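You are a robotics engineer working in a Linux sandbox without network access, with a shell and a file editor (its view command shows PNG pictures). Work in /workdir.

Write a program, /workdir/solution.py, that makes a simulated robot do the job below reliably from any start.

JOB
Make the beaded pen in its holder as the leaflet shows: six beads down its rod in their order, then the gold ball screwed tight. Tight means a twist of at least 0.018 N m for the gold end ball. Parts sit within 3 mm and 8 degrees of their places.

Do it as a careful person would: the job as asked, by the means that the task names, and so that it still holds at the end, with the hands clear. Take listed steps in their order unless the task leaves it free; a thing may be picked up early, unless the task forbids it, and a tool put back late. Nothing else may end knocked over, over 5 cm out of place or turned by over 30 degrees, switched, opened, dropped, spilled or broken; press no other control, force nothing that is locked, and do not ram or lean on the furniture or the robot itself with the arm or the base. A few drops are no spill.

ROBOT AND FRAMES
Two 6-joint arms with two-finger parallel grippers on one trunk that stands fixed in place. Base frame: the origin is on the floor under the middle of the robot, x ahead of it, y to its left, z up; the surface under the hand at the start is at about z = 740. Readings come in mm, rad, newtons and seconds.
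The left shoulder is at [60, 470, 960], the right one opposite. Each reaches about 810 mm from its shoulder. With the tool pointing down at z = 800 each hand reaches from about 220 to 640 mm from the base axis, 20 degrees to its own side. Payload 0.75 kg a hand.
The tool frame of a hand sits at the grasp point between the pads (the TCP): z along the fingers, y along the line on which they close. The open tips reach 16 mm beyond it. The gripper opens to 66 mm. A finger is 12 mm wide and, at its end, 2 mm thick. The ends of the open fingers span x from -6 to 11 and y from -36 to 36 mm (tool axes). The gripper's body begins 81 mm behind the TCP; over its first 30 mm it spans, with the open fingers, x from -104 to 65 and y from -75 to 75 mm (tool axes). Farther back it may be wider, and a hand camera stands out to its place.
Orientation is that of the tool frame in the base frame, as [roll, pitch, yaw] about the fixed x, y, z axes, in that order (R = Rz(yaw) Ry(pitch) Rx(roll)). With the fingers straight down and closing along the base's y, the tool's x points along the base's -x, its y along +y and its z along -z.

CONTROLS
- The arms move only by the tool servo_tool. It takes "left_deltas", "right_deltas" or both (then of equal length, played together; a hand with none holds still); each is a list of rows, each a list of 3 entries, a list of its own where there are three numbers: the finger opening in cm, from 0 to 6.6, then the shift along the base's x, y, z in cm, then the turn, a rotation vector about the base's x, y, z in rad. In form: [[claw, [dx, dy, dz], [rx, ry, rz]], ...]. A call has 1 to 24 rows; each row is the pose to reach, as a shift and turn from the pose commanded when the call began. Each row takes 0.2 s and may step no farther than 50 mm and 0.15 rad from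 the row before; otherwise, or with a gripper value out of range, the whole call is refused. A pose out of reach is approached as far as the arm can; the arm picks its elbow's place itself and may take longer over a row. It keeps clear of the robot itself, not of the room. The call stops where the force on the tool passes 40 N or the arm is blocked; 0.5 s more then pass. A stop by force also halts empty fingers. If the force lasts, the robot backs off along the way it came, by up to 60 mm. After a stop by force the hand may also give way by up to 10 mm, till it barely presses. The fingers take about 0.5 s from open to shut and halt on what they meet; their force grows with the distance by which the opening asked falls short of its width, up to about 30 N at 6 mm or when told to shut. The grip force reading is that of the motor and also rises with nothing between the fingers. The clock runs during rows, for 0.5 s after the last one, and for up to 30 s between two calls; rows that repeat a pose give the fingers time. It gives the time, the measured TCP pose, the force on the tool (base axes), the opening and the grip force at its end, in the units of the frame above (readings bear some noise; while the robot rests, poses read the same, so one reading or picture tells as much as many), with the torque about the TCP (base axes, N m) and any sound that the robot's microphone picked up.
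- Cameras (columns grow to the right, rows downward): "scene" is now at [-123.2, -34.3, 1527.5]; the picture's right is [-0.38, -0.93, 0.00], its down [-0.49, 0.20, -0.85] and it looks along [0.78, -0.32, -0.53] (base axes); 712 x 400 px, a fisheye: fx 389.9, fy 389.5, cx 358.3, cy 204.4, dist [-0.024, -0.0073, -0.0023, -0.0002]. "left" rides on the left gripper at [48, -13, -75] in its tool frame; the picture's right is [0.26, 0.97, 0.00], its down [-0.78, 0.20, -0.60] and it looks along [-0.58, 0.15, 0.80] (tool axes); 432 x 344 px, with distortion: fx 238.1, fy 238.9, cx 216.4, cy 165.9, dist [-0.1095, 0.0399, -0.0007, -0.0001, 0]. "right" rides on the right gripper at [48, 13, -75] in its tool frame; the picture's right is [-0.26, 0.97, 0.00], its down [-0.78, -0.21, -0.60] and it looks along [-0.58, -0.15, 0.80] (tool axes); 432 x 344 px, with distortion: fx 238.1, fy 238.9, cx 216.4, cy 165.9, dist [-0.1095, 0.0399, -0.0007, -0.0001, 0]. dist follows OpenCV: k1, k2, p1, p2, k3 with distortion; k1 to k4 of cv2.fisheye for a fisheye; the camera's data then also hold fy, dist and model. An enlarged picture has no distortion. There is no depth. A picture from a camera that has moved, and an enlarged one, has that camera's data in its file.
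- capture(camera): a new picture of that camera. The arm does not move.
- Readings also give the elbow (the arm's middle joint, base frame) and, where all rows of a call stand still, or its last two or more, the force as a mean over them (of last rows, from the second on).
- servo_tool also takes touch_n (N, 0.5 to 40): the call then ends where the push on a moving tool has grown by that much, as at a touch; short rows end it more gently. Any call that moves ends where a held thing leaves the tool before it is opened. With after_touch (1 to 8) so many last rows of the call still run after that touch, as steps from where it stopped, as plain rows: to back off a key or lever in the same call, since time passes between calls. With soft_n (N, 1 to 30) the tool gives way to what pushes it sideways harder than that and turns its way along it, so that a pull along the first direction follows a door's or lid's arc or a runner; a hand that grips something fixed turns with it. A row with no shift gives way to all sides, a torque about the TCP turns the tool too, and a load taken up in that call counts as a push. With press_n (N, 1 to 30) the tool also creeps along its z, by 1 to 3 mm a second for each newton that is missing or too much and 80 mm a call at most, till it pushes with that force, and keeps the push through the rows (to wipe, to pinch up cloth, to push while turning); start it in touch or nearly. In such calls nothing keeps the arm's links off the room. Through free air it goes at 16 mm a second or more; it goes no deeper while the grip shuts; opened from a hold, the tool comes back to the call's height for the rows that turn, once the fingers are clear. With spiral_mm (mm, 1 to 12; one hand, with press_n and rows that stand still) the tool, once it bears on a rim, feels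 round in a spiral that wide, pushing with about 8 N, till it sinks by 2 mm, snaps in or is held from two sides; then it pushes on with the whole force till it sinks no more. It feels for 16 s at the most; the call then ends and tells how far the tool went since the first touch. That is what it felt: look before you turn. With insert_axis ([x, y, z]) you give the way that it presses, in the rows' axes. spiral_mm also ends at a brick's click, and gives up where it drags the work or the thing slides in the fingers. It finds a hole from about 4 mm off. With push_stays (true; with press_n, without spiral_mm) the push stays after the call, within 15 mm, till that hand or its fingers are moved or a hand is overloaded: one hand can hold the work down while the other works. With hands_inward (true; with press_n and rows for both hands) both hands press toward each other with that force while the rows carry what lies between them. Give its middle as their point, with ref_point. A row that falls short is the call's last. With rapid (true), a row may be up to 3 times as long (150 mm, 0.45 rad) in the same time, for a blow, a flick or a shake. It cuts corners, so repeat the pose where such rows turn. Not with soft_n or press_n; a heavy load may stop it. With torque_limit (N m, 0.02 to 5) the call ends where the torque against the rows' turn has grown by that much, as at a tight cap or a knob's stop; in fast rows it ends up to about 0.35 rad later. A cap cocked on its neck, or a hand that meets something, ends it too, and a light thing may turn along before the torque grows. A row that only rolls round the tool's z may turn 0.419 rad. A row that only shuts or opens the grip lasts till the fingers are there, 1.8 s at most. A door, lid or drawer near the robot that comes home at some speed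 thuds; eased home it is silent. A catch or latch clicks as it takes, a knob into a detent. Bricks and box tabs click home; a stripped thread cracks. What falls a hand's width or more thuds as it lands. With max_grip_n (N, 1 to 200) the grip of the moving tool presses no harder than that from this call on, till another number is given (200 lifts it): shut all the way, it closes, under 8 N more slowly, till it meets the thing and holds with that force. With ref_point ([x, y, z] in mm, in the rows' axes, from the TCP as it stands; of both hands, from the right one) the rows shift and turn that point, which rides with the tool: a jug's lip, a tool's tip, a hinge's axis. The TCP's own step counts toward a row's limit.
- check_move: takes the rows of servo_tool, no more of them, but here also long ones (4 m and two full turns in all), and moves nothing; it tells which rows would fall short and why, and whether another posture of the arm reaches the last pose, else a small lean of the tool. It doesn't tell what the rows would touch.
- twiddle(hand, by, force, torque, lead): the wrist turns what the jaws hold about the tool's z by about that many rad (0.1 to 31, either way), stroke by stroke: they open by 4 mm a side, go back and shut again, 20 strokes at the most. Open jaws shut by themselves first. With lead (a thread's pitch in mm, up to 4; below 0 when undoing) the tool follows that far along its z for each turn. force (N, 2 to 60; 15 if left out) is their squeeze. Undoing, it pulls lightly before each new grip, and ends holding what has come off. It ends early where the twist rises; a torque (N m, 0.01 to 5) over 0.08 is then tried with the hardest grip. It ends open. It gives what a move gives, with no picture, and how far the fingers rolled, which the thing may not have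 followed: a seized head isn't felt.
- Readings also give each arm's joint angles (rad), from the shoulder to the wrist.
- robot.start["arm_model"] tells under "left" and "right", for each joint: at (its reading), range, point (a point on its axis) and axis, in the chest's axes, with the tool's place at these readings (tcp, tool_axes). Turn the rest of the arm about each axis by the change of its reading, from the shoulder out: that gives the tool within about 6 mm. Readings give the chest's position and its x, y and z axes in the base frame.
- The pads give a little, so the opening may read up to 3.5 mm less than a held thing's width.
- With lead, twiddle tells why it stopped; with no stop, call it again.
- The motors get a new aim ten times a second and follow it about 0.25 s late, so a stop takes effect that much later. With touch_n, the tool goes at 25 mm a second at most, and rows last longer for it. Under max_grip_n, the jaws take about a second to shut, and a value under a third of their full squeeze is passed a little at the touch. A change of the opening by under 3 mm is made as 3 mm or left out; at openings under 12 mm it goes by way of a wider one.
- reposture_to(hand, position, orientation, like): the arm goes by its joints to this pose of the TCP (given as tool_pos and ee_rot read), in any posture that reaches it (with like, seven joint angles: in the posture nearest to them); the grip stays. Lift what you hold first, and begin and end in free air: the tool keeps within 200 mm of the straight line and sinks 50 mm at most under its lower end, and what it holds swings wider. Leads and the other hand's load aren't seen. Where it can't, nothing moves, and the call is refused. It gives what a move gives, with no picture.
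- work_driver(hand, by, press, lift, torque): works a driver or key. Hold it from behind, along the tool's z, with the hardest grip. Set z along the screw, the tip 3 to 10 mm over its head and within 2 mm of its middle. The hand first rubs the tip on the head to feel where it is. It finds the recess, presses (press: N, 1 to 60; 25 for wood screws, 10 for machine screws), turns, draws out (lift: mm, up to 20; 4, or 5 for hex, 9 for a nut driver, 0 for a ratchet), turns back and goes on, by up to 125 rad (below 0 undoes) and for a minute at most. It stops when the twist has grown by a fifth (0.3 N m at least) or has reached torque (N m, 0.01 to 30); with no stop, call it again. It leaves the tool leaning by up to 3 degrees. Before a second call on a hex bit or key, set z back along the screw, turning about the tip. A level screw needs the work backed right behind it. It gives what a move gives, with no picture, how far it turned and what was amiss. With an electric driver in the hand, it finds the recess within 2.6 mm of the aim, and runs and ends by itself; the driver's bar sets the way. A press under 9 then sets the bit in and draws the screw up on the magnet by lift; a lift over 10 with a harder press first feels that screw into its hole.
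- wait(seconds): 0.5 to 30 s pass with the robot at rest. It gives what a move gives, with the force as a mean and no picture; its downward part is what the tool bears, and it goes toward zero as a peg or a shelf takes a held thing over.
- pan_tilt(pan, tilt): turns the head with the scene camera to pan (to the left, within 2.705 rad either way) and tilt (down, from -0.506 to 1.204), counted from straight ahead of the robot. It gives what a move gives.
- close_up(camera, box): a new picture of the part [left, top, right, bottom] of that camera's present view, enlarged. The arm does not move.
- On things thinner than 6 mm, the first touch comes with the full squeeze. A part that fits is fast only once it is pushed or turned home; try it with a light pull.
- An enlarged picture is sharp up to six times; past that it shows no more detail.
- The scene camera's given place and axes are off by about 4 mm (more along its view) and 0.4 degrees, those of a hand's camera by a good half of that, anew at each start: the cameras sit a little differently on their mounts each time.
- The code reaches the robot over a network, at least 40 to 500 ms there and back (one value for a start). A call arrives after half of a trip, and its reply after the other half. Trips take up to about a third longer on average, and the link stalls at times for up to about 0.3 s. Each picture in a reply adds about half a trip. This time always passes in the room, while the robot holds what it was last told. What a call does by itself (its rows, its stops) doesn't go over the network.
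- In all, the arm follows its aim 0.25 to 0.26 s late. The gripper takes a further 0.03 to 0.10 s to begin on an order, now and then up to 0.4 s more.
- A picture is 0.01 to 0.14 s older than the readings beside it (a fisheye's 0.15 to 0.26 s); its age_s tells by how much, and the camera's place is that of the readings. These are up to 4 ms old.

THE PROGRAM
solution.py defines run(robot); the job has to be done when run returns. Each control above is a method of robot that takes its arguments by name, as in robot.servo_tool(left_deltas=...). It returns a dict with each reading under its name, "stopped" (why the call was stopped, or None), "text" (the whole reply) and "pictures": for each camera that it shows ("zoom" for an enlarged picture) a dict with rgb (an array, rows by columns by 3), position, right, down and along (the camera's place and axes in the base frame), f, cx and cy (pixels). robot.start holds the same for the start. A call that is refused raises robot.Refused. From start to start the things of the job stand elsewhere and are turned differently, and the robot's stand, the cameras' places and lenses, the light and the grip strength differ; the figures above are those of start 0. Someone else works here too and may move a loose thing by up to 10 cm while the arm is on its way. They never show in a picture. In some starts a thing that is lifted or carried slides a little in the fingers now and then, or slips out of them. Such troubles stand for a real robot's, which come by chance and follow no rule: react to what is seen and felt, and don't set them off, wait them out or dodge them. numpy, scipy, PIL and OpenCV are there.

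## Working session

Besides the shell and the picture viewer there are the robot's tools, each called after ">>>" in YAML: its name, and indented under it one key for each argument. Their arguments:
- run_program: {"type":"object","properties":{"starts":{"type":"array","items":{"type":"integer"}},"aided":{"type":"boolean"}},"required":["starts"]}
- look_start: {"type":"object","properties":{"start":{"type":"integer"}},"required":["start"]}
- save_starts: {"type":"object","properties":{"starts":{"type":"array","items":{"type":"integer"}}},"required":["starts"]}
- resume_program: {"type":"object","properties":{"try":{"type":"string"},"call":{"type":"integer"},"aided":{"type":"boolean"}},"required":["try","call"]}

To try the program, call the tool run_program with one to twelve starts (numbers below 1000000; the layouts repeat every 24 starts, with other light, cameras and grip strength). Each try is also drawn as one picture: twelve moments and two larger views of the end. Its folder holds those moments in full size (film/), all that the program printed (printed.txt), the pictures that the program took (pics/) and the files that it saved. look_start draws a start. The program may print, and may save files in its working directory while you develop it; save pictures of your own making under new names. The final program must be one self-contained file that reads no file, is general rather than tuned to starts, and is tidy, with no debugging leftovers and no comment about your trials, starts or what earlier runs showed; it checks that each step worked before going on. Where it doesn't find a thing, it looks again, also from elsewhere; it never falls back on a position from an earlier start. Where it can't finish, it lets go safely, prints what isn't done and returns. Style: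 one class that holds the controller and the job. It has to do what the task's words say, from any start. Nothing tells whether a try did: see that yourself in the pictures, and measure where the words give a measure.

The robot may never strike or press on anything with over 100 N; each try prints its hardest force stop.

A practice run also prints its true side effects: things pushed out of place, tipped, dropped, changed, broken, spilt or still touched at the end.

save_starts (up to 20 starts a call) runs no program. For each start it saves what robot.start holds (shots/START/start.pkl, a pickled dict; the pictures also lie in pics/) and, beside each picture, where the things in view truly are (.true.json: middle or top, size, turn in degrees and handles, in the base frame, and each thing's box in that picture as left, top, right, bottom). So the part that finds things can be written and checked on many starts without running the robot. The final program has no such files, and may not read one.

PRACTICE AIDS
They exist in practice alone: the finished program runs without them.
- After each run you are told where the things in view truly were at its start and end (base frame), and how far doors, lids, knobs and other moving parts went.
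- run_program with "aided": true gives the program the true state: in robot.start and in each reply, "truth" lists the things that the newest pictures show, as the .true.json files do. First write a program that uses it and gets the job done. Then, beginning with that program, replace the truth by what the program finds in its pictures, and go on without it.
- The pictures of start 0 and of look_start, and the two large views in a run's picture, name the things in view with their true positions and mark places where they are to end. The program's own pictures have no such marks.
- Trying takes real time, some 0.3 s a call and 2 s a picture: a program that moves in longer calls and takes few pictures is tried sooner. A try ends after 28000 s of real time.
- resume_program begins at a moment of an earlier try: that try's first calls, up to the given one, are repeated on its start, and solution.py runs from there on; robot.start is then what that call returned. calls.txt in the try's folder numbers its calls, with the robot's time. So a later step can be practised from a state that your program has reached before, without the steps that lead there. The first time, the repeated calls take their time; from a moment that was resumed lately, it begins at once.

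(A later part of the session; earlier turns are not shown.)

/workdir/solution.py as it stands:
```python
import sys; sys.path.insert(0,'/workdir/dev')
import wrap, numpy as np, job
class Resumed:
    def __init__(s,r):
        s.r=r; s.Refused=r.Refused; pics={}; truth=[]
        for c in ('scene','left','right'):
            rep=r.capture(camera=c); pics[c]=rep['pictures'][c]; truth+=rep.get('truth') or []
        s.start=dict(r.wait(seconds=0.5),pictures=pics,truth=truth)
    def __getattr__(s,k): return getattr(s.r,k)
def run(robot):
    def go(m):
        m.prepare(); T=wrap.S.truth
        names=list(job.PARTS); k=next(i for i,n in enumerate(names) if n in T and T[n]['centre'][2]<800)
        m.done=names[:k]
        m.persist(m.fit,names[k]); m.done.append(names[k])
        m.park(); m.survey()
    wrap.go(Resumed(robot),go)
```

```bash
cd /workdir && cp dev/job_043.py /tmp/job_043_backup.py && cat dev/build.sh && wc -l dev/parts/*.py && cat dev/parts/1_head.py
```

```text
#!/bin/sh
cd /workdir/dev && cat parts/*.py > job.py
  237 dev/parts/1_head.py
  441 dev/parts/2_vision.py
  677 dev/parts/3_job.py
 1355 total
"""Threads six beads on the rod of a pen that stands in its holder, and screws the gold end ball on.

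Lengths are in mm and angles in rad. The scene camera gives a rough map of the table. Whatever needs
precision is measured by the working hand's own camera, relative to that hand's fingers.
"""
from itertools import combinations, product
from types import SimpleNamespace as Record

import cv2
import numpy as np
from scipy.ndimage import gaussian_filter1d, maximum_filter1d
from scipy.spatial.transform import Rotation

UP = np.array([0.0, 0.0, 1.0])

# The arms. Joints: waist, shoulder, elbow, forearm roll, wrist pitch, wrist roll.
SIDE = {"left": -1, "right": 1}
SHOULDER = {"left": np.array([60.0, 470.0, 960.0]), "right": np.array([60.0, -470.0, 960.0])}
UPPER_ARM, FOREARM, HAND, ELBOW_KINK = 305.85, 300.0, 199.7, 0.196
JOINT_LOW = np.array([-2.9, -1.2, 0.53, -2.6, 0.25, -2.95])
JOINT_HIGH = np.array([2.9, 1.19, 2.6, 2.6, 2.1, 2.95])
JOINT_SAG = np.array([0, 0.021, 0.011, 0, 0.002, 0])  # how far gravity draws a joint beyond its aim
JOINT_DRAG = np.array([0.004, 0.013, 0.006, 0.003, 0.003, 0.008])  # how far friction keeps it short of its aim
PARKED = np.array([0.15, -0.05, 1.45, 0.0, 1.3, 0.0])
ROLL = np.array([0, 0, 0, 0, 0, 1.0])
GRIP_POINT = np.array([3.5, 0.0, 11.0])  # where a part's middle belongs, in the tool frame
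SPIN_POINT = np.array([1.0, 0.0, 11.0])  # the same for screwing: near the roll's axis, the tips clear of the beads
CAMERA_POINT = {"left": np.array([48, -12.7, -75]), "right": np.array([48, 12.7, -75])}
LEAST_TILT, MOST_TILT = -0.63, 0.74  # beyond these the hand's body or its camera would meet the table
HOVER = 55
CIRCLE = np.array([(np.cos(a), np.sin(a)) for a in np.arange(90) * np.pi / 45])
CAMERA_AXES = ("right", "down", "along")

# The work.
TABLE, BOARD_TOP, PEDESTAL_TOP, PEG_TOP, HOLDER_TOP, COLLAR_TOP, ROD_TOP = 740, 752, 758, 764, 796, 817, 913
BOARD_SIZE, PLATE_SIZE = (104, 160), (62, 100)
PEGS = np.array([(28, 27), (28, -27), (-28, 54), (-28, 0), (-28, -54)], float)
ROD_RADIUS, MOUTH_RADIUS = 1.35, 3.1
STUB, SEATED, SCREWED = 14.5, 20.5, 16.5  # above the last bead's middle: the rod's end, the loose and the tight ball
TURNING_GRIP = 10  # N; fingers that slip round the ball with this grip twist it by some 0.05 N m
TILES = np.array([(480, 260, 745), (480, -180, 745)], float)  # middles of the two views that cover the table
WOOD = Record(tint=(0.425, 0.338), shade=(0.7, 1.8))
STEEL = Record(tint=(0.342, 0.333), shade=(0.55, 0.95))
HOLDER = Record(tint=(0.433, 0.317), shade=(0.2, 0.62))


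def solid(profile, tint, shade=(0.1, 2.0), sides=32):
    """A turned part, from the (radius, height) corners of its profile, its chromaticity and its range of brightness."""
    angles = np.arange(sides) * 2 * np.pi / sides
    vertices = np.array([(r * np.cos(a), r * np.sin(a), z) for r, z in profile for a in angles])
    size = np.mean([max(r * np.cos(a) + z * np.sin(a) for r, z in profile) for a in np.linspace(0, np.pi / 2, 10)])
    radius, half = np.max(profile, 0)
    return Record(vertices=vertices, radius=radius, half=half, size=size, sides=sides, tint=tint, shade=shade)


def mirrored(*corners):
    return [(r, side * z) for r, z in corners for side in (-1, 1)]


ROUND = mirrored(*[(np.sqrt(9.5**2 - z**2), z) for z in (0.9, 2.7, 4.4, 5.9, 7.3, 8.5)])
FLAT = mirrored((9.45, 3), (6.85, 5))
FACETED = mirrored((10.5, 4.5), (6.45, 7.5))
RIBBED = mirrored((12.05, 2.4), (11.1, 5.5), (9.05, 8.5), (6.6, 10.5))
LAST_BEAD, BALL = "purple round bead", "gold end ball"
PARTS = {  # in the leaflet's order
    "white round bead": solid(ROUND, (0.335, 0.330), shade=(0.5, 3.0)),
    "teal faceted bead": solid(FACETED, (0.150, 0.421), sides=8),
    "black flat bead": solid(FLAT, (0.339, 0.327), shade=(0.0, 0.5)),
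    "pink ribbed bead": solid(RIBBED, (0.439, 0.238)),
    "yellow flat bead": solid(FLAT, (0.486, 0.406)),
    LAST_BEAD: solid(ROUND, (0.324, 0.215)),
    BALL: solid([(4.4, -8), (7.95, -4.55), (7.95, 3.45), (6.05, 6.9), (3.5, 8)], (0.445, 0.361), shade=(0.15, 3.0)),
}
SPARES = {
    "blue faceted bead": solid(FACETED, (0.205, 0.282), sides=8),
    "red round bead": solid(ROUND, (0.572, 0.206)),
    "green ribbed bead": solid(RIBBED, (0.272, 0.469)),
}


# ---------------------------------------------------------------- geometry

def unit(v):
    return np.asarray(v, float) / np.linalg.norm(v, axis=-1, keepdims=True)


def across(v, axis):
    """The share of v that is square to the axis."""
    return v - axis * (v @ axis)


def angle(a, b):
    return np.arccos(np.clip(a @ b, -1, 1))


def bearing(v):
    return np.arctan2(v[1], v[0])


def turn(axis, by):
    c, s = np.cos(by), np.sin(by)
    return np.array({"x": [[1, 0, 0], [0, c, -s], [0, s, c]], "y": [[c, 0, s], [0, 1, 0], [-s, 0, c]],
                     "z": [[c, -s, 0], [s, c, 0], [0, 0, 1]]}[axis], float)


def rotvec(R):
    return Rotation.from_matrix(R).as_rotvec()


def frame(axis, sideways=(0.3, 0.9, 0.1)):
    """Axes with z along the axis and y as near to sideways as can be."""
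    y = unit(across(np.asarray(sideways, float), axis))
    return np.c_[np.cross(y, axis), y, axis]


def swing(a, b):
    """The shortest turn that takes direction a to direction b."""
    return Rotation.from_rotvec(np.cross(a, b) / np.sinc(angle(a, b) / np.pi)).as_matrix()


def leaning(heading, tilt):
    """Tool axes with the fingers leaning toward the heading. A tilt above 0 has the camera on the low side."""
    return turn("z", heading) @ turn("y", -tilt) @ np.diag([-1.0, 1.0, -1.0])


def forward(hand, q):
    """The tool's place and axes, and the elbow's place."""
    s = SIDE[hand]
    waist = turn("z", s * q[0])
    fore = waist @ turn("y", q[1] + q[2] - np.pi / 2)
    elbow = SHOULDER[hand] + waist @ turn("y", q[1] + ELBOW_KINK) @ UP * UPPER_ARM
    R = fore @ turn("x", s * q[3]) @ turn("y", q[4]) @ turn("x", s * q[5]) @ turn("y", np.pi / 2)
    return elbow + FOREARM * fore[:, 0] + HAND * R[:, 2], R, elbow


def inverse(hand, p, R, slack=0.0):
    """Joint angles for a tool pose, or None where it lies beyond the arm's easy range widened by slack."""
    wrist = p - HAND * R[:, 2] - SHOULDER[hand]
    span = np.linalg.norm(wrist)
    if not 150 < span < UPPER_ARM + FOREARM:
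        return None
    bend = np.pi - np.arccos((UPPER_ARM**2 + FOREARM**2 - span**2) / (2 * UPPER_ARM * FOREARM))
    lift = np.arccos(wrist[2] / span) - np.arccos((UPPER_ARM**2 + span**2 - FOREARM**2) / (2 * UPPER_ARM * span))
    M = (turn("z", bearing(wrist)) @ turn("y", lift + bend - np.pi / 2)).T @ R
    twist, flex = np.arctan2(M[1, 2], -M[2, 2]), np.arccos(np.clip(M[0, 2], -1, 1))
    N = (turn("x", twist) @ turn("y", flex)).T @ M
    s = SIDE[hand]
    q = np.array([s * bearing(wrist), lift - ELBOW_KINK, bend + ELBOW_KINK, s * twist, flex,
                  s * np.arctan2(N[1, 0], -N[2, 0])])
    room = slack * np.array([0.1, 0.02, 0.2, 0.3, 0.12, 0.08])
    return q if np.all(q > JOINT_LOW - room) and np.all(q < JOINT_HIGH + room) else None


def levelled(hand, q, height):
    """Joint angles that have the tool at that height above or below its place at q, drawn in where it must be."""
    p, R, _ = forward(hand, q)
    wrist = p + (height - p[2]) * UP - HAND * R[:, 2] - SHOULDER[hand]
    wrist[:2] *= min(1, np.sqrt(596**2 - wrist[2] ** 2) / np.linalg.norm(wrist[:2]))
    there = inverse(hand, SHOULDER[hand] + wrist + HAND * R[:, 2], R, slack=99)
    return np.clip(np.unwrap([q, there], axis=0)[1], JOINT_LOW, JOINT_HIGH)


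def raised(hand, q, height):
    return q if forward(hand, q)[0][2] >= height else levelled(hand, q, height)


def finger_corners(side, opening, length):
    """Corners of the wedge that ends a finger, in the tool frame."""
    corners = []
    for back in (0, length):
        for x, z in ((8.99 + 0.2 * back, 15.7 - back), (-0.85 - 0.349 * back, min(15.25, 15.7 - back))):
            corners += [(x, side * (opening / 2 + y), z) for y in (0.098 * back - 0.12, 0.443 * back + 1.59)]
    return np.array(corners)


def finger_spheres(opening):
    """Spheres (x, y, z, radius) that fill the fingers, in the tool frame."""
    spheres = []
    for back in (1, 5, 10, 17, 26, 38, 52, 66):
        r = min(1 + 0.23 * back, 13)
        spread = max(6 + 0.28 * back - r, 0)
        spheres += [(3.5 + i * spread, side * (opening / 2 + r), 16 - back, r) for i in (-1, 0, 1) for side in (-1, 1)]
    return np.array(spheres)


def body_spheres(hand):
    """Spheres that fill the gripper's body, its cameras and the wrist, in the tool frame."""
    spheres = [(3 + x, y, -93, 17) for x in (-7, 7) for y in range(-60, 61, 20)]
    spheres += [(48, 13 * SIDE[hand], -75, 15), (30, 10 * SIDE[hand], -85, 9), (-45, 0, -125, 18)]
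    spheres += [(x, y, z, 20) for x, z in ((-72, -120), (-96, -108)) for y in (-7, 7)]
    return np.array(spheres + [(0, 0, z, 34) for z in (-122, -148, -174, -200)], float)


def placed(spheres, p, R):
    return np.c_[p + spheres[:, :3] @ R.T, spheres[:, 3]]


def block(middle, top, size=(0, 0), yaw=0.0, radius=0.0):
    """An obstacle: an upright prism over a rectangle that is widened by a radius."""
    return middle[0], middle[1], size[0] / 2, size[1] / 2, yaw, radius, top


def gap(spheres, blocks):
    """The least distance between any sphere and any obstacle."""
    x, y, half_x, half_y, yaw, radius, top = np.asarray(blocks, float).T
    dx, dy = spheres[:, :1] - x, spheres[:, 1:2] - y
    a = np.abs(dx * np.cos(yaw) + dy * np.sin(yaw)) - half_x
    b = np.abs(dy * np.cos(yaw) - dx * np.sin(yaw)) - half_y
    beside = np.hypot(np.maximum(a, 0), np.maximum(b, 0)) + np.minimum(np.maximum(a, b), 0) - radius
    above = spheres[:, 2:3] - top
    apart = np.hypot(np.maximum(beside, 0), np.maximum(above, 0)) + np.minimum(np.maximum(beside, above), 0)
    return float((apart - spheres[:, 3:]).min())


def pegs(board):
    return board.middle[:2] + PEGS @ turn("z", board.yaw)[:2, :2].T


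def resting_place(spot, boards):
    """Where a part that is seen along a line of sight has its middle: on a peg, on a board or on the table."""
    on_peg, on_board, on_table = (at_height(spot.origin, spot.sight, floor + spot.part.half)
                                  for floor in (PEDESTAL_TOP, BOARD_TOP, TABLE))
    for board in boards:
        if np.linalg.norm(pegs(board) - on_peg[:2], axis=1).min() < 9:
            return on_peg
        if np.all(np.abs((on_board - board.middle) @ turn("z", board.yaw))[:2] < np.array(BOARD_SIZE) / 2 - 2):
            return on_board
    return on_table


def stack_height(names):
    return sum(2 * PARTS[name].half for name in names)


def pointing_back(part, axis):
    """A part's axis in the tool frame. Of a bead, whose ends are alike, it is the end that points to the wrist."""
    return axis if part is PARTS[BALL] or axis[2] < 0 else -axis
```

```bash
cd /workdir && sed -n 1,420p dev/parts/3_job.py
```

```text
# ---------------------------------------------------------------- the robot and its job

class PenMaker:
    """Works with one arm at a time. A step that fails raises RuntimeError; the job then looks again and retries."""

    def __init__(self, robot):
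        self.robot, self.reading = robot, robot.start
        self.troubles = RuntimeError, ValueError, cv2.error, robot.Refused
        self.views = dict(robot.start["pictures"])
        self.whites = {camera: [] for camera in self.views}
        self.arms = {}
        for hand in SIDE:
            self.arm = self.arms[hand] = Record(hand=hand, opening=66.0, parked=False, synced=False, rod=None,
                                                sag=JOINT_SAG, drag=JOINT_DRAG, way=np.zeros(6), skew=np.eye(3),
                                                held=None)
            self.arm.given = self.pose()[1].T @ camera_axes(self.views[hand])
            self.arm.mount = CAMERA_POINT[hand], self.arm.given
        self.pen, self.boards, self.items, self.blocks = None, [], {}, []
        self.done, self.misses, self.tried, self.heights, self.brought = [], [], [], [], None

    # Moving

    def joints(self):
        return np.delete(self.reading[self.arm.hand + "_joint angles"], 2)

    def pose(self):
        """The tool's place and axes. The skew is what the readings are known to miss of the hand's true lean."""
        R = Rotation.from_euler("xyz", self.reading[self.arm.hand + "_ee_rot"]).as_matrix()
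        return np.array(self.reading[self.arm.hand + "_tool_pos"]), self.arm.skew @ R

    def where(self, point):
        p, R = self.pose()
        return p + R @ point

    def solve(self, point, place, R):
        """Joint angles that bring a point of the tool to the place, with the tool's axes as R."""
        q = inverse(self.arm.hand, place - R @ point, self.arm.skew.T @ R, slack=1)
        if q is None:
            raise RuntimeError("a pose is out of reach")
        return q

    def play(self, steps, **options):
        """Runs the arm through pairs of joint aims and opening, one pair a row."""
        arm = self.arm
        arm.parked = False
        for first in range(0, len(steps), 24):
            p0, R0, _ = forward(arm.hand, arm.aim)
            rows = []
            for aim, opening in steps[first:first + 24]:
                p, R, _ = forward(arm.hand, aim)
                rows.append([opening / 10, ((p - p0) / 10).tolist(), rotvec(R @ R0.T).tolist()])
            self.reading = self.robot.servo_tool(**{arm.hand + "_deltas": rows}, **options)
            arm.aim, arm.opening = aim, opening
            if self.reading["stopped"] or any("out of reach" in key for key in self.reading):
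                arm.aim, arm.synced = self.joints() - arm.sag, False
                raise RuntimeError(f"the {arm.hand} arm stopped short: {self.reading['stopped']}")

    def paced(self, aims, pace):
        """Steps of at most pace mm that lead through the joint aims."""
        aims = [self.arm.aim, *aims]
        qs = np.concatenate([np.linspace(a, b, 20) for a, b in zip(aims, aims[1:])])
        poses = [forward(self.arm.hand, q) for q in qs]
        cost = [max(np.linalg.norm(b[0] - a[0]) / pace, np.linalg.norm(rotvec(b[1] @ a[1].T)) / 0.135, 1e-9)
                for a, b in zip(poses, poses[1:])]
        run = np.concatenate([[0], np.cumsum(cost)])
        marks = np.linspace(0, run[-1], int(run[-1]) + 2)[1:]
        return [(np.array([np.interp(mark, run, joint) for joint in qs.T]), self.arm.opening) for mark in marks]

    def move(self, goal, pace=15, free=True):
        """Takes the joints to the goal, allowing for sag and drag; a move through free air refines both."""
        arm, start = self.arm, self.joints()
        way = np.sign(goal - start) * (np.abs(goal - start) > 0.0012)
        steps = self.paced([np.where(way, q - arm.sag + way * arm.drag, arm.aim) for q in (start, goal)], pace)
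        self.play(steps + steps[-1:])
        if free:
            beyond, far = (self.joints() - goal) * np.abs(way), np.abs(goal - start).max() > 0.25
            turned_back = (way != arm.way) & (not far)
            arm.sag = arm.sag + beyond * np.where(turned_back | far, 0.35, 0.55)
            arm.drag = np.clip(arm.drag - 0.25 * turned_back * way * beyond, 0.4 * JOINT_DRAG, 2 * JOINT_DRAG)
        arm.way = np.where(way, way, arm.way)

    def reach(self, point, place, R, sideways=2.0, upward=2.5):
        """Brings a point of the tool to the place. Each move scatters a little, so it may take several."""
        for _ in range(6):
            self.move(self.solve(point, place, R))
            off = self.where(point) - place
            if np.linalg.norm(off[:2]) < sideways and abs(off[2]) < upward:
                return
            if angle(self.pose()[1][:, 2], R[:, 2]) < 0.012:
                R = self.pose()[1]

    def lower(self, point, top, R, depths, give=5):
        """Lowers a point of the tool to one depth below top after the other, till the arm gives by so many mm."""
        for depth in depths:
            self.move(self.solve(point, top - depth * UP, R), pace=5, free=False)
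            if depth - (top - self.where(point))[2] > give:
                return

    def rolling(self, to, opening, start=None):
        """Steps that turn nothing but the wrist roll."""
        start = self.arm.aim[5] if start is None else start
        rolls = np.linspace(start, to, int(abs(to - start) / 0.4) + 2)[1:]
        return [(np.append(self.arm.aim[:5], roll), opening) for roll in rolls]

    def set_fingers(self, opening, **options):
        self.play([(self.arm.aim, opening)], **options)

    def let_go(self):
        """Stops pressing, and then opens."""
        arm = self.arm
        self.play(self.paced([self.joints() - arm.sag], 15))
        self.set_fingers(2 * arm.held.part.radius + 14 if arm.held else 30)
        arm.held = None

    def holds(self):
        return self.arm.held is not None and self.reading[self.arm.hand + "_opening"] > 5

    def room(self, hand, q, opening):
        """The least distance of the whole hand from anything on the table."""
        p, R, _ = forward(hand, q)
        return gap(placed(np.vstack([finger_spheres(opening), body_spheres(hand)]), p, R), self.blocks)

    def route(self, start, goal):
        """Joint angles that lead from above the start to above the goal, clear of everything.

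        A held part keeps as low as is safe, so that it won't bounce far if it slips.
        """
        hand = self.arm.hand
        for height in range(980, 1101, 30):
            high = np.linspace(raised(hand, start, height), raised(hand, goal, height), 15)
            if min(self.room(hand, q, 66) for q in high) > 30:
                break
        if not self.arm.held:
            return high
        lanes = np.linspace(np.linspace(levelled(hand, start, 850), levelled(hand, goal, 850), 15), high, 7)
        lowest = [next((k for k in range(6) if self.room(hand, lanes[k, i], 30) > 45), 6) for i in range(15)]
        return lanes[maximum_filter1d(lowest, 3), range(15)]

    def travel(self, goal, opening=None):
        """Goes straight up, across, and straight down to the goal."""
        arm = self.arm
        steps = self.paced(self.route(self.joints(), goal) - arm.sag, 24 if arm.held else 42)
        self.play(steps[:-1] + [(steps[-1][0], arm.opening if opening is None else opening)])
        self.move(goal, pace=36)

    def park(self):
        """Takes the arm out of the scene camera's view, and makes sure that its aim is known."""
        arm = self.arm
        if not arm.parked and self.blocks:
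            self.travel(PARKED)
        if not arm.synced:
            p, R, _ = forward(arm.hand, PARKED)
            self.reading = self.robot.reposture_to(hand=arm.hand, position=p.tolist(),
                                                   orientation=Rotation.from_matrix(R).as_euler("xyz").tolist(),
                                                   like=np.insert(PARKED, 2, 0).tolist())
            arm.aim, arm.sag, arm.drag, arm.synced = PARKED, JOINT_SAG, JOINT_DRAG, True
        arm.parked, arm.skew = True, np.eye(3)

    def use(self, hand):
        if hand != self.arm.hand:
            self.park()
            self.arm = self.arms[hand]

    # Looking

    def zoom(self, camera, view, centre, radius):
        height, width = view["rgb"].shape[:2]
        half = min(radius * view["f"] / np.linalg.norm(centre - view["position"]), height / 2)
        u = np.clip(project(view, centre), half, [width - half, height - half])
        return self.robot.close_up(camera=camera, box=np.r_[u - half, u + half].tolist())["pictures"]["zoom"]

    def overlook(self, centre, radius):
        pic = self.zoom("scene", self.views["scene"], np.asarray(centre, float), radius)
        return develop(pic, self.whites["scene"])

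    def look(self, centre, radius):
        """An enlarged picture from the working hand, with the tool's pose at that moment."""
        arm = self.arm
        pic = self.zoom(arm.hand, mounted(self.views[arm.hand], arm.mount, *self.pose()), centre, radius)
        R = Rotation.from_matrix(camera_axes(pic) @ arm.given.T).as_matrix()
        p, R = pic["position"] - R @ CAMERA_POINT[arm.hand], arm.skew @ R
        fingers = [p + finger_corners(side, self.reading[arm.hand + "_opening"], 60) @ R.T for side in (-1, 1)]
        return develop(dict(mounted(pic, arm.mount, p, R), tool=(p, R)), self.whites[arm.hand], fingers)

    def calibrate(self):
        """Finds how the hand's camera truly sits, from the silhouettes of the fingers."""
        arm = self.arm
        for pitch in (0, 0.35, -0.35):
            self.move(PARKED + np.eye(6)[4] * pitch, pace=40)
            pics, openings = [], []
            for opening in (36, 16):
                self.set_fingers(opening)
                pic = self.look(self.where([3, 0, 5]), 32)
                pics.append(develop(mounted(pic, arm.mount, np.zeros(3), np.eye(3)), []))
                openings.append(self.reading[arm.hand + "_opening"])
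            shift, R, share = finger_correction(pics, openings)
            if share > 0.6:
                arm.mount = (arm.mount[0] - shift - GRIP_POINT) @ R + GRIP_POINT, R.T @ arm.mount[1]
                return
        raise RuntimeError(f"the {arm.hand} camera doesn't show the fingers clearly")

    def find_pen(self):
        for pan, tilt in ((0.03, 0.85), (0.25, 0.75), (-0.2, 0.95)):
            self.reading = self.robot.pan_tilt(pan=pan, tilt=tilt)
            self.views["scene"] = self.robot.capture(camera="scene")["pictures"]["scene"]
            holders = rectangles([self.overlook(centre, 290) for centre in TILES], TABLE + 5, HOLDER, PLATE_SIZE, 1)
            if holders:
                self.pen = holders[0]
                return
        raise RuntimeError("the pen's holder is nowhere to be seen")

    def on_pen(self, height):
        return np.append(self.pen.middle[:2], height)

    def surroundings(self):
        """Zones to keep out of: the robot's own base plate, the leaflet at the back and the boxes on both sides."""
        x, y, _ = self.pen.middle
        return [block((0, 0), 830, (380, 1300)), block((860, y), 1005, (300, 700)),
                *[block((x + 80, y + side * 560), 800, (260, 330)) for side in (-1, 1)]]

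    def survey(self):
        """Maps the boards and the loose parts."""
        self.park()
        tiles = [self.overlook(centre, 290) for centre in TILES]
        self.boards = rectangles(tiles, BOARD_TOP, WOOD, BOARD_SIZE, 2)
        self.items = self.identify([spot for pic, centre in zip(tiles, TILES) for spot in scatter(pic, centre, 290)])
        pen = self.pen.middle
        self.blocks = [block(pen, TABLE, radius=2000), block(pen, TABLE + 5, PLATE_SIZE, self.pen.yaw),
                       block(pen, HOLDER_TOP, radius=20), block(pen, ROD_TOP + 14, radius=12), *self.surroundings()]
        for board in self.boards:
            self.blocks.append(block(board.middle, BOARD_TOP, BOARD_SIZE, board.yaw))
            self.blocks += [block(peg, PEG_TOP, radius=5) for peg in pegs(board)]
        self.blocks += [block(item.place, item.place[2] + item.part.half + 1, radius=item.part.radius)
                        for item in self.items.values()]

    def identify(self, spots):
        """The likeliest place of each part that is still loose, from lines of sight to things that resemble one."""
        kept, items = [], {}
        for spot in sorted(spots, key=lambda s: -s.merit):
            spot.part = {**PARTS, **SPARES}[spot.name]
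            spot.place, spot.axis = resting_place(spot, self.boards), UP
            if all(np.linalg.norm(across(spot.place - other.place, spot.sight)) > 12 for other in kept):
                kept.append(spot)
        pen = [self.on_pen(z) for z in range(HOLDER_TOP, COLLAR_TOP + int(stack_height(self.done)) + 5, 4)]
        for spot in kept:
            spot.merit *= 0.4 ** any(np.linalg.norm(across(p - spot.origin, spot.sight)) < 11 for p in pen)
            spot.merit *= 0.35 ** (gap(np.array([[*spot.place, 0]]), self.surroundings()) < 0)  # print, most likely
            spot.merit *= 0.5 ** sum(np.linalg.norm(spot.place - miss) < 15 for miss in self.misses)
        for spot in sorted(kept, key=lambda s: -s.merit):
            if spot.merit > 0.16 and spot.name not in self.done:
                items.setdefault(spot.name, spot)
        return items

    def search(self, name):
        """Where a loose part lies. While the scene camera leaves doubt, the hands' cameras look over the table."""
        found = [self.items[name]] if name in self.items else []
        for hand, distance, waist in product(SIDE, (620, 400), (0.9, 0.55, 0.2)):
            if any(item.merit > 0.36 for item in found):
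                break
            self.use(hand)
            self.arm.skew, heading = self.rod(hand)[1], SIDE[hand] * waist
            centre = np.append(SHOULDER[hand][:2], TABLE) + turn("z", heading)[:, 0] * distance
            R = leaning(heading, -0.3)
            self.travel(self.solve(GRIP_POINT, centre + R @ [220, 0, -194], R), opening=66)
            found += filter(None, [self.identify(scatter(self.look(centre, 190), centre, 190)).get(name)])
        if not found:
            raise RuntimeError(f"the {name} is nowhere to be seen")
        return max(found, key=lambda item: item.merit)

    def is_on(self, name):
        """Whether the scene camera shows the part that was last brought to the rod in its place on the stack."""
        if self.brought != name:
            return False
        seat = self.on_pen(COLLAR_TOP + stack_height(self.done) + PARTS[name].half + 2 * (name == BALL))
        return bool(candidates(self.overlook(seat, 60), PARTS[name], seat, 7, np.eye(3), depth=0.01, least=0.2))

    # Picking up and setting down

    def rod(self, hand):
        """The rod's end and the hand's skew there, as that arm last measured them."""
        return self.arms[hand].rod or (self.on_pen(ROD_TOP), np.eye(3))

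    def over_rod(self, hand, axis, skewed=True):
        """Tool axes that hold a part's axis upright at the rod, and the elbow's bend there (0 if it can't be done).

        An arm with a straighter elbow moves less exactly.
        """
        tip, skew = self.rod(hand)
        lean = np.arctan2(-axis[0], -axis[2])
        R = leaning(bearing(tip - SHOULDER[hand]), lean)
        R = swing(R @ axis, UP) @ R
        q = inverse(hand, tip + 20 * UP - R @ GRIP_POINT, skew.T @ R if skewed else R, slack=0.3)
        return R, q[2] if q is not None and 0.2 < lean < 0.95 and abs(axis[1]) < 0.3 else 0

    def plan_grasp(self, item):
        """The hand, tool axes and opening that have the most room round the part and suit what comes next."""
        part, plans = item.part, []
        foot = item.place[2] - part.half
        others = [b for b in self.blocks if b[-1] > foot + 1 and np.hypot(*(b[:2] - item.place[:2])) > 9]
        upright = abs(item.axis[2]) > 0.94
        headings = np.arange(48) * np.pi / 24 + bearing(item.axis)
        tilts = np.radians((22, 27, 32, 37, 42, 47) if upright else (-36, -28, -15, 0, 15, 28, 36, 42, 47))
        for hand, heading, tilt in product(SIDE, headings, tilts):
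            R = leaning(heading, tilt)
            p, axis = item.place - R @ GRIP_POINT, pointing_back(part, R.T @ item.axis)
            q, high = inverse(hand, p, R, slack=0.3), inverse(hand, p + HOVER * unit(UP - R[:, 2]), R)
            lean, clear = np.arctan2(-axis[0], -axis[2]), gap(placed(body_spheres(hand), p, R), self.blocks)
            if q is None or high is None or abs(q[5] - high[5]) > 1 or clear < -5:
                continue
            merit = np.interp(self.over_rod(hand, axis, skewed=False)[1], (0.68, 0.8, 1.05), (0, 6, 8))
            merit += np.interp(q[2], (0.47, 0.53, 0.75, 1), (-10, -3, 5, 7))
            merit -= 4 * sum(hand == old.hand and angle(R[:, 2], old.R[:, 2]) < 0.3 for old in self.tried)
            merit -= 20 * max(lean - MOST_TILT, LEAST_TILT - lean, 0) * (abs(axis[1]) < 0.9) + 8 * (tilt > MOST_TILT)
            merit -= np.interp(abs(axis[1]), (0, 0.25, 0.35, 0.92, 1), (0, 4, 45, 45, 30))  # a grip askew or end to end
            merit -= 5 * abs(tilt - 0.56) * upright + 1.2 * abs(q[3]) + 0.5 * abs(q[5]) + 4 * max(0.6 - q[4], 0)
            merit -= 0.5 * max(18 - clear, 0) + 50 * (clear < 0)
            view = np.linspace([*item.place, part.size], [*(p + R @ CAMERA_POINT[hand]), 0], 12)[1:]
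            merit += 0.8 * min(gap(view, others), 0)  # something hides the part from the camera
            merit -= 0.3 * max(28 - min(self.room(hand, x, 40) for x in (high, raised(hand, high, 940))), 0)
            for margin in (7, 5, 3.5):
                opening = 2 * (part.radius + margin)
                free = min(gap(placed(finger_spheres(opening), p, R), others), 7)
                plans.append(Record(hand=hand, R=R, opening=opening,
                                    merit=merit + free + 2 * min(free - 2, 0) + 0.6 * margin))
        if not plans:
            self.misses.append(item.place)
            raise RuntimeError(f"the {item.name} is out of reach")
        return max(plans, key=lambda plan: plan.merit)

    def hover(self, part, place, axis, R, opening):
        """Travels to a place above the part and finds it from there; None if it isn't there."""
        self.travel(self.solve(GRIP_POINT, place + HOVER * unit(UP - R[:, 2]), R), opening)
        for span in (28, 50):
            seen = recognise(self.look(place, span + 16), part, place, span, axis)
            if seen:
                return seen
        return None

    def follow(self, part, seen, span):
        """Finds the part again, within span of where it was seen."""
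        seen = track(self.look(seen.centre, 18 + span), part, seen.centre, seen.R, span)
        if seen is None:
            raise RuntimeError("the part is no longer where it was seen")
        return seen

    def close_in(self, part, seen, point, R):
        """Brings a point of the tool to the part's middle in stages, looking after each; gives the part's pose."""
        for _ in range(5):
            off = (seen.centre - self.where(point)) @ self.pose()[1]
            if np.all(np.abs(off) < (1.6, 1.8, 2)):
                break
            rise = 18 if np.linalg.norm(off) > 30 else 0
            self.reach(point, seen.centre + rise * UP, R, 1.3 + rise / 8, 1.5 + rise / 6)
            seen = self.follow(part, seen, 5 + rise / 4)
        return seen

    def inspect(self, pic):
        """Updates how the held part sits in the fingers."""
        held, (p, R) = self.arm.held, pic["tool"]
        seen = None
        if self.reading[self.arm.hand + "_opening"] > 2 * held.part.half - 5:
            seen = track(pic, held.part, p + R @ held.centre, R @ held.R, 5)
            if seen is None or seen.score < 0.5 or seen.hole < 0.4 and held.part is not PARTS[BALL]:
                anew = recognise(pic, held.part, p + R @ held.centre, 10, R @ held.axis)
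                if not seen or anew and (anew.score > seen.score + 0.15 or anew.hole > max(seen.hole + 0.2, 0.6)):
                    seen = anew
        if seen is None:
            raise RuntimeError("the part isn't in the fingers")
        held.centre, held.R = R.T @ (seen.centre - p), R.T @ seen.R
        held.axis = pointing_back(held.part, held.R[:, 2])
        held.entry = held.centre - held.part.half * held.axis

    def pick(self, name):
        """Lifts a part. The grasp is planned anew if the part lies otherwise than it seemed from afar."""
        item = self.search(name)
        part = item.part
        for _ in range(4):
            plan = self.plan_grasp(item)
            self.tried.append(plan)
            self.use(plan.hand)
            seen = self.hover(part, item.place, item.axis, plan.R, plan.opening)
            if seen is None:
                self.misses.append(item.place)
                raise RuntimeError(f"the {name} isn't where it seemed to be")
            axis = seen.axis if part is PARTS[BALL] or seen.axis @ item.axis > 0 else -seen.axis
            off = across(seen.centre - item.place, UP)
            if angle(axis, item.axis) > 0.33:
                item.axis = axis
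            elif np.linalg.norm(off) > 28:
                item.place = item.place + off
            else:
                break
        height = -(part.vertices @ frame(item.axis)[2]).min() + 6 * (item.place[2] - part.half > BOARD_TOP + 1)
        tips = (finger_corners(1, 0, 0) * [1, 0, 1] - GRIP_POINT) @ plan.R[2]
        seen = self.close_in(part, seen, GRIP_POINT - plan.R[2] * max(2 - height - tips.min(), 0), plan.R)
        self.set_fingers(0, max_grip_n=20)
        p, R = self.pose()
        centre = R.T @ (seen.centre - p) * [1, 0, 1]
        self.arm.held = Record(part=part, centre=centre, R=R.T @ seen.R, axis=R.T @ seen.axis)
        self.lift(on_board=item.place[2] - part.half > TABLE + 1)
        self.inspect(self.look(self.where(GRIP_POINT), 24))
        self.tried = []

    def lift(self, on_board):
        """Lifts the held part; off a board it goes little by little, to see whether the board comes along."""
        p, R = self.pose()
        before = on_board and self.look(self.where(GRIP_POINT), 70)
        for rise in (10, 17, 26, 40) if on_board else (10, 40):
            self.move(self.solve(np.zeros(3), p + rise * UP, R), pace=rise / 2, free=not on_board)
            if on_board:
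                stayed, followed = board_misfits(before, self.look(self.where(GRIP_POINT), 70), self.arm.held)
                if stayed > 1.5 * followed + 150:
                    self.unjam(p, R)
                    raise RuntimeError("the part was jammed on a peg")

    def unjam(self, p, R):
        """Puts the part back with its board. The open fingers then bear on the board while the part works loose."""
        self.lower(np.zeros(3), p, R, (-4, 0, 3, 6), give=8)
```

```bash
cd /workdir && cp dev/job_043.py solution.py && sed -n 420,680p dev/parts/3_job.py
```

```text
        self.lower(np.zeros(3), p, R, (-4, 0, 3, 6), give=8)
        self.let_go()
        self.lower(np.zeros(3), p, R, range(6, 34, 4), give=8)
        self.reading = self.robot.wait(seconds=30)

    def set_down(self):
        """Stands the held part on a free place that both hands can reach, as upright as the hand can hold it.

        A part that will still lie is laid with its top toward an arm, which can then raise it further.
        """
        hand, held, plans = self.arm.hand, self.arm.held, []
        tilt = np.clip(np.arctan2(-held.axis[0], -held.axis[2]), LEAST_TILT, MOST_TILT)
        for x, y, heading in product(range(330, 500, 25), range(-200, 201, 25), np.arange(12) * np.pi / 6):
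            place, R = np.array([x, y, TABLE + held.part.half]), leaning(heading, tilt)
            q, high = (inverse(hand, place + rise * UP - R @ held.centre, R) for rise in (0, 35))
            if q is None or high is None or abs(q[5] - high[5]) > 1:
                continue
            free = gap(np.array([[x, y, TABLE + 2, 0]]), self.blocks[1:])
            clear = gap(placed(body_spheres(hand), place - R @ held.centre, R), self.blocks[1:])
            merit = min(free, 65) + min(clear, 30) + 5 * min(clear - 15, 0) - 0.12 * abs(y - 0.6 * self.pen.middle[1])
            merit += 30 * max(across(R @ held.axis, UP) @ unit(shoulder - place) for shoulder in SHOULDER.values())
            merit -= 8 * abs(q[3]) + 40 * max(0.6 - q[4], 0)
            plans.append(Record(merit=merit, high=high, place=place, R=R))
        if not plans:
            raise RuntimeError("there is no place to set the part down")
        self.arm.skew = np.eye(3)
        plan = max(plans, key=lambda plan: plan.merit)
        self.travel(plan.high)
        self.lower(held.centre, plan.place + 35 * UP, plan.R, range(10, 70, 4))
        self.let_go()

    # Threading and screwing

    def bare(self):
        return ROD_TOP - COLLAR_TOP - stack_height(self.done)

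    def find_rod(self, tip, span):
        """Sights the rod's end from two turns of the wrist; the rod's lean shows the hand's skew."""
        arm, sightings = self.arm, []
        roll = arm.aim[5]
        for by in (-0.8, 0.8, -0.4, 0.4, 0):
            self.play(self.rolling(roll + by, arm.opening))
            pic = self.look(tip - min(self.bare() / 2, 15) * UP, span + 22)
            sightings += filter(None, [sight_rod(pic, tip, UP, self.bare(), span)])
            for pair in combinations(sightings, 2):
                found, axis, misfit = locate_rod(pair, tip, UP, span)
                if misfit < 2.5 and np.linalg.norm(found - tip) < 1.5 * span:
                    self.play(self.rolling(roll, arm.opening))
                    level, p = swing(axis, UP) if self.bare() > 20 else np.eye(3), pic["tool"][0]
                    arm.skew = level @ arm.skew
                    arm.rod = p + level @ (found - p), arm.skew
                    return arm.rod[0]
        raise RuntimeError("the rod's end doesn't show")

    def find_stub(self, tip, span):
        """The rod's end above the full stack, where too little of the rod itself shows."""
        bead = last_bead(self.look(tip - STUB * UP, span + 16), tip - STUB * UP, span)
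        if bead is None:
            raise RuntimeError("the last bead doesn't show on the rod")
        return bead + STUB * UP

    def learn_rod(self):
        """Finds where the rod is for this arm, if it is within its reach."""
        for lean, least_bend in ((0.52, 0.9), (0.63, 0.9), (0.74, 0.9), (0.8, 0.6)):
            R, bend = self.over_rod(self.arm.hand, -turn("y", lean)[:, 2])
            if bend > least_bend:
                tip = self.on_pen(ROD_TOP)
                self.travel(self.solve(GRIP_POINT, tip + 40 * UP, R), opening=40)
                self.find_rod(tip, 32)
                return

    def threading_axes(self):
        """Tool axes that hold the held part upright at the rod, or None if this hand can't."""
        R, bend = self.over_rod(self.arm.hand, self.arm.held.axis)
        return R if bend > 0.6 else None

    def align(self, tip):
        """Brings the held part's hole just above the rod's end, which must stay in view; gives that end."""
        held = self.arm.held
        for more in (0, 2, 4):
            R = self.threading_axes()
            if R is None:
                raise RuntimeError("the part has turned in the fingers")
            below = R @ unit(across(-held.axis, unit(held.centre - self.arm.mount[0])))
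            clear = ((held.part.vertices @ held.R.T @ R.T @ below).max() + 4) / -below[2] - held.part.half + more
            self.reach(held.entry, tip + clear * UP, R, 1.5, 2)
            pic = self.look(tip + 8 * UP, 27)
            self.inspect(pic)
            if held.part is PARTS[BALL]:
                tip = self.find_stub(tip, 6)
            elif sighting := sight_rod(pic, tip, UP, self.bare(), 4):
                tip = locate_rod([sighting], tip, UP, 3)[0]
            else:
                continue
            if angle(R @ held.axis, UP) < 0.06:
                break
        return tip, R

    def is_seated(self, pic, sideways, upward):
        """Whether the last bead is right below the held ball, within these bounds."""
        seat = pic["tool"][0] + pic["tool"][1] @ self.arm.held.centre - SEATED * UP
        bead = last_bead(pic, seat, 6)
        return bead is not None and np.linalg.norm((seat - bead)[:2]) < sideways and (seat - bead)[2] < upward

    def is_caught(self, tip):
        """Whether the rod is inside the held part: a bead has sunk past its end, the ball sits square on the stack."""
        held = self.arm.held
        pic = self.look(self.where(held.entry), 30)
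        self.inspect(pic)
        if held.part is PARTS[BALL]:
            return self.is_seated(pic, 1.8, 1.2)
        went = self.where(held.centre) - held.part.half * UP - tip
        return np.linalg.norm(went[:2]) < 4.5 and went[2] < -8

    def withdraw(self):
        """Lifts the held part off the rod. A ball that brings the pen along is on after all, and is put back."""
        held, R = self.arm.held, self.pose()[1]
        top = np.append(self.where(held.entry)[:2], self.rod(self.arm.hand)[0][2] + 20)
        self.reach(held.entry, top, R, 4, 4)
        if held.part is PARTS[BALL] and self.is_seated(self.look(top, 30), 6, 5):
            self.lower(held.entry, top, R, (20, 24, 28))
            self.let_go()

    def thread(self):
        """Lowers the held part on to the rod, and lets go once the rod is inside it."""
        arm, held = self.arm, self.arm.held
        tip, arm.skew = self.rod(arm.hand)
        self.travel(self.solve(held.entry, tip + (20 if arm.rod else 32) * UP, self.threading_axes()))
        find, depths = self.find_rod, np.linspace(3, min(self.bare() - 5, 30), 4)
        if held.part is PARTS[BALL]:
            find, depths = self.find_stub, (2, 6)
        for ahead in (0, 0, 0, 1.7, -1.7, 0):
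            tip, R = self.align(find(tip, 12 if arm.rod else 35))
            top = tip + ahead * unit(across(R[:, 2], UP))
            self.reach(held.entry, top + 4 * UP, R, 0.9, 2.5)
            self.lower(held.entry, top, R, depths)
            if self.is_caught(tip):
                self.let_go()
            else:
                self.withdraw()
            if not arm.held:
                return
        raise RuntimeError("the part won't go on the rod")

    def put_on(self, name):
        """Takes the part to the rod; if it can't be threaded as it was picked up, it is first set down better."""
        for _ in range(5):
            self.survey()
            if self.is_on(name):
                return
            self.pick(name)
            if self.threading_axes() is None:
                self.set_down()
            else:
                self.brought = name
                self.thread()
        raise RuntimeError(f"the {name} doesn't get on to the rod")

    def stroke(self, by, back):
        """Takes the ball, turns it with the wrist roll alone, lets it go and rolls back."""
        arm = self.arm
        self.set_fingers(0, max_grip_n=TURNING_GRIP)
        if self.reading[arm.hand + "_opening"] < 12:
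            raise RuntimeError("the fingers have missed the ball")
        self.play(self.rolling(arm.aim[5] + SIDE[arm.hand] * by, 0))
        self.set_fingers(26)
        self.play(self.rolling(arm.aim[5] - SIDE[arm.hand] * back, 26))

    def is_tight(self, stroke):
        """Whether the ball is down on the last bead, and some 10 rad of strokes haven't got it any lower."""
        recent = 5 + round(10 / stroke)
        earlier, lately = np.median(self.heights[-recent:][:5]), np.median(self.heights[-5:])
        return len(self.heights) >= recent and earlier - 0.2 < lately < SCREWED + 1.5

    def tighten(self):
        """Turns the ball stroke by stroke, till the fingers only slip round it.

        The hand stands as upright as its reach allows; the more it leans, the shorter its strokes must be.
        """
        ball, plans = PARTS[BALL], list(product(np.arange(0.21, 0.8, 0.02), SIDE))
        tilt, hand = max(plans, key=lambda plan: min(self.over_rod(plan[1], -turn("y", plan[0])[:, 2])[1], 0.78))
        self.use(hand)
        tip, self.arm.skew = self.rod(hand)
        R = leaning(bearing(tip - SHOULDER[hand]), tilt)
        seen = self.hover(ball, tip + 4 * UP, UP, R, 26)
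        if seen is None:
            raise RuntimeError("the ball isn't on the rod")
        start, half = 0, min(0.25 / np.sin(tilt), 0.65)
        for _ in range(round(45 / half)):
            seen = self.close_in(ball, seen, SPIN_POINT, R @ turn("z", start))
            self.stroke(half - start, 2 * half)
            start, seen = -half, self.follow(ball, seen, 5)
            bead = self.find_stub(seen.centre - 3 * UP, 6) - STUB * UP
            self.heights.append(np.linalg.norm(seen.centre - bead))
            if self.is_tight(2 * half):
                return
        raise RuntimeError("the ball doesn't come tight")

    def fit(self, name):
        self.put_on(name)
        if name == BALL:
            self.tighten()

    # The job

    def persist(self, step, *args):
        """Runs a step; after each failure the hand is emptied and taken away, and the step is tried again."""
        for tries_left in range(7, -1, -1):
            try:
                return step(*args)
            except self.troubles as trouble:
                print("Setback:", trouble)
                self.clear_hand()
                if not tries_left:
                    raise RuntimeError(trouble) from None

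    def clear_hand(self):
        """Sets down whatever the hand still holds and parks it."""
        arm = self.arm
        for _ in range(4):
            try:
                if self.holds() and np.linalg.norm(self.where(GRIP_POINT) - self.rod(arm.hand)[0]) < 45:
                    self.withdraw()
                if self.holds():
                    self.set_down()
                elif arm.opening < 20:
                    self.let_go()
                return self.park()
            except self.troubles as trouble:
                print("Setback:", trouble)
                self.blocks.append(block(self.pose()[0], TABLE + 20, radius=20))
        raise RuntimeError(f"the {arm.hand} hand can't be cleared")

    def prepare(self):
        for self.arm in self.arms.values():
            self.park()
            self.calibrate()
            self.arm.parked = True
        self.find_pen()
        self.survey()
        for hand in SIDE:
            self.use(hand)
            self.persist(self.learn_rod)

    def make(self):
        try:
            self.prepare()
            for name in PARTS:
                self.persist(self.fit, name)
                self.done.append(name)
            self.park()
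            print("The pen is finished.")
        except self.troubles as trouble:
            print(f"Not done ({trouble}). Still to be fitted:", ", ".join(list(PARTS)[len(self.done):]))


def run(robot):
    PenMaker(robot).make()
```

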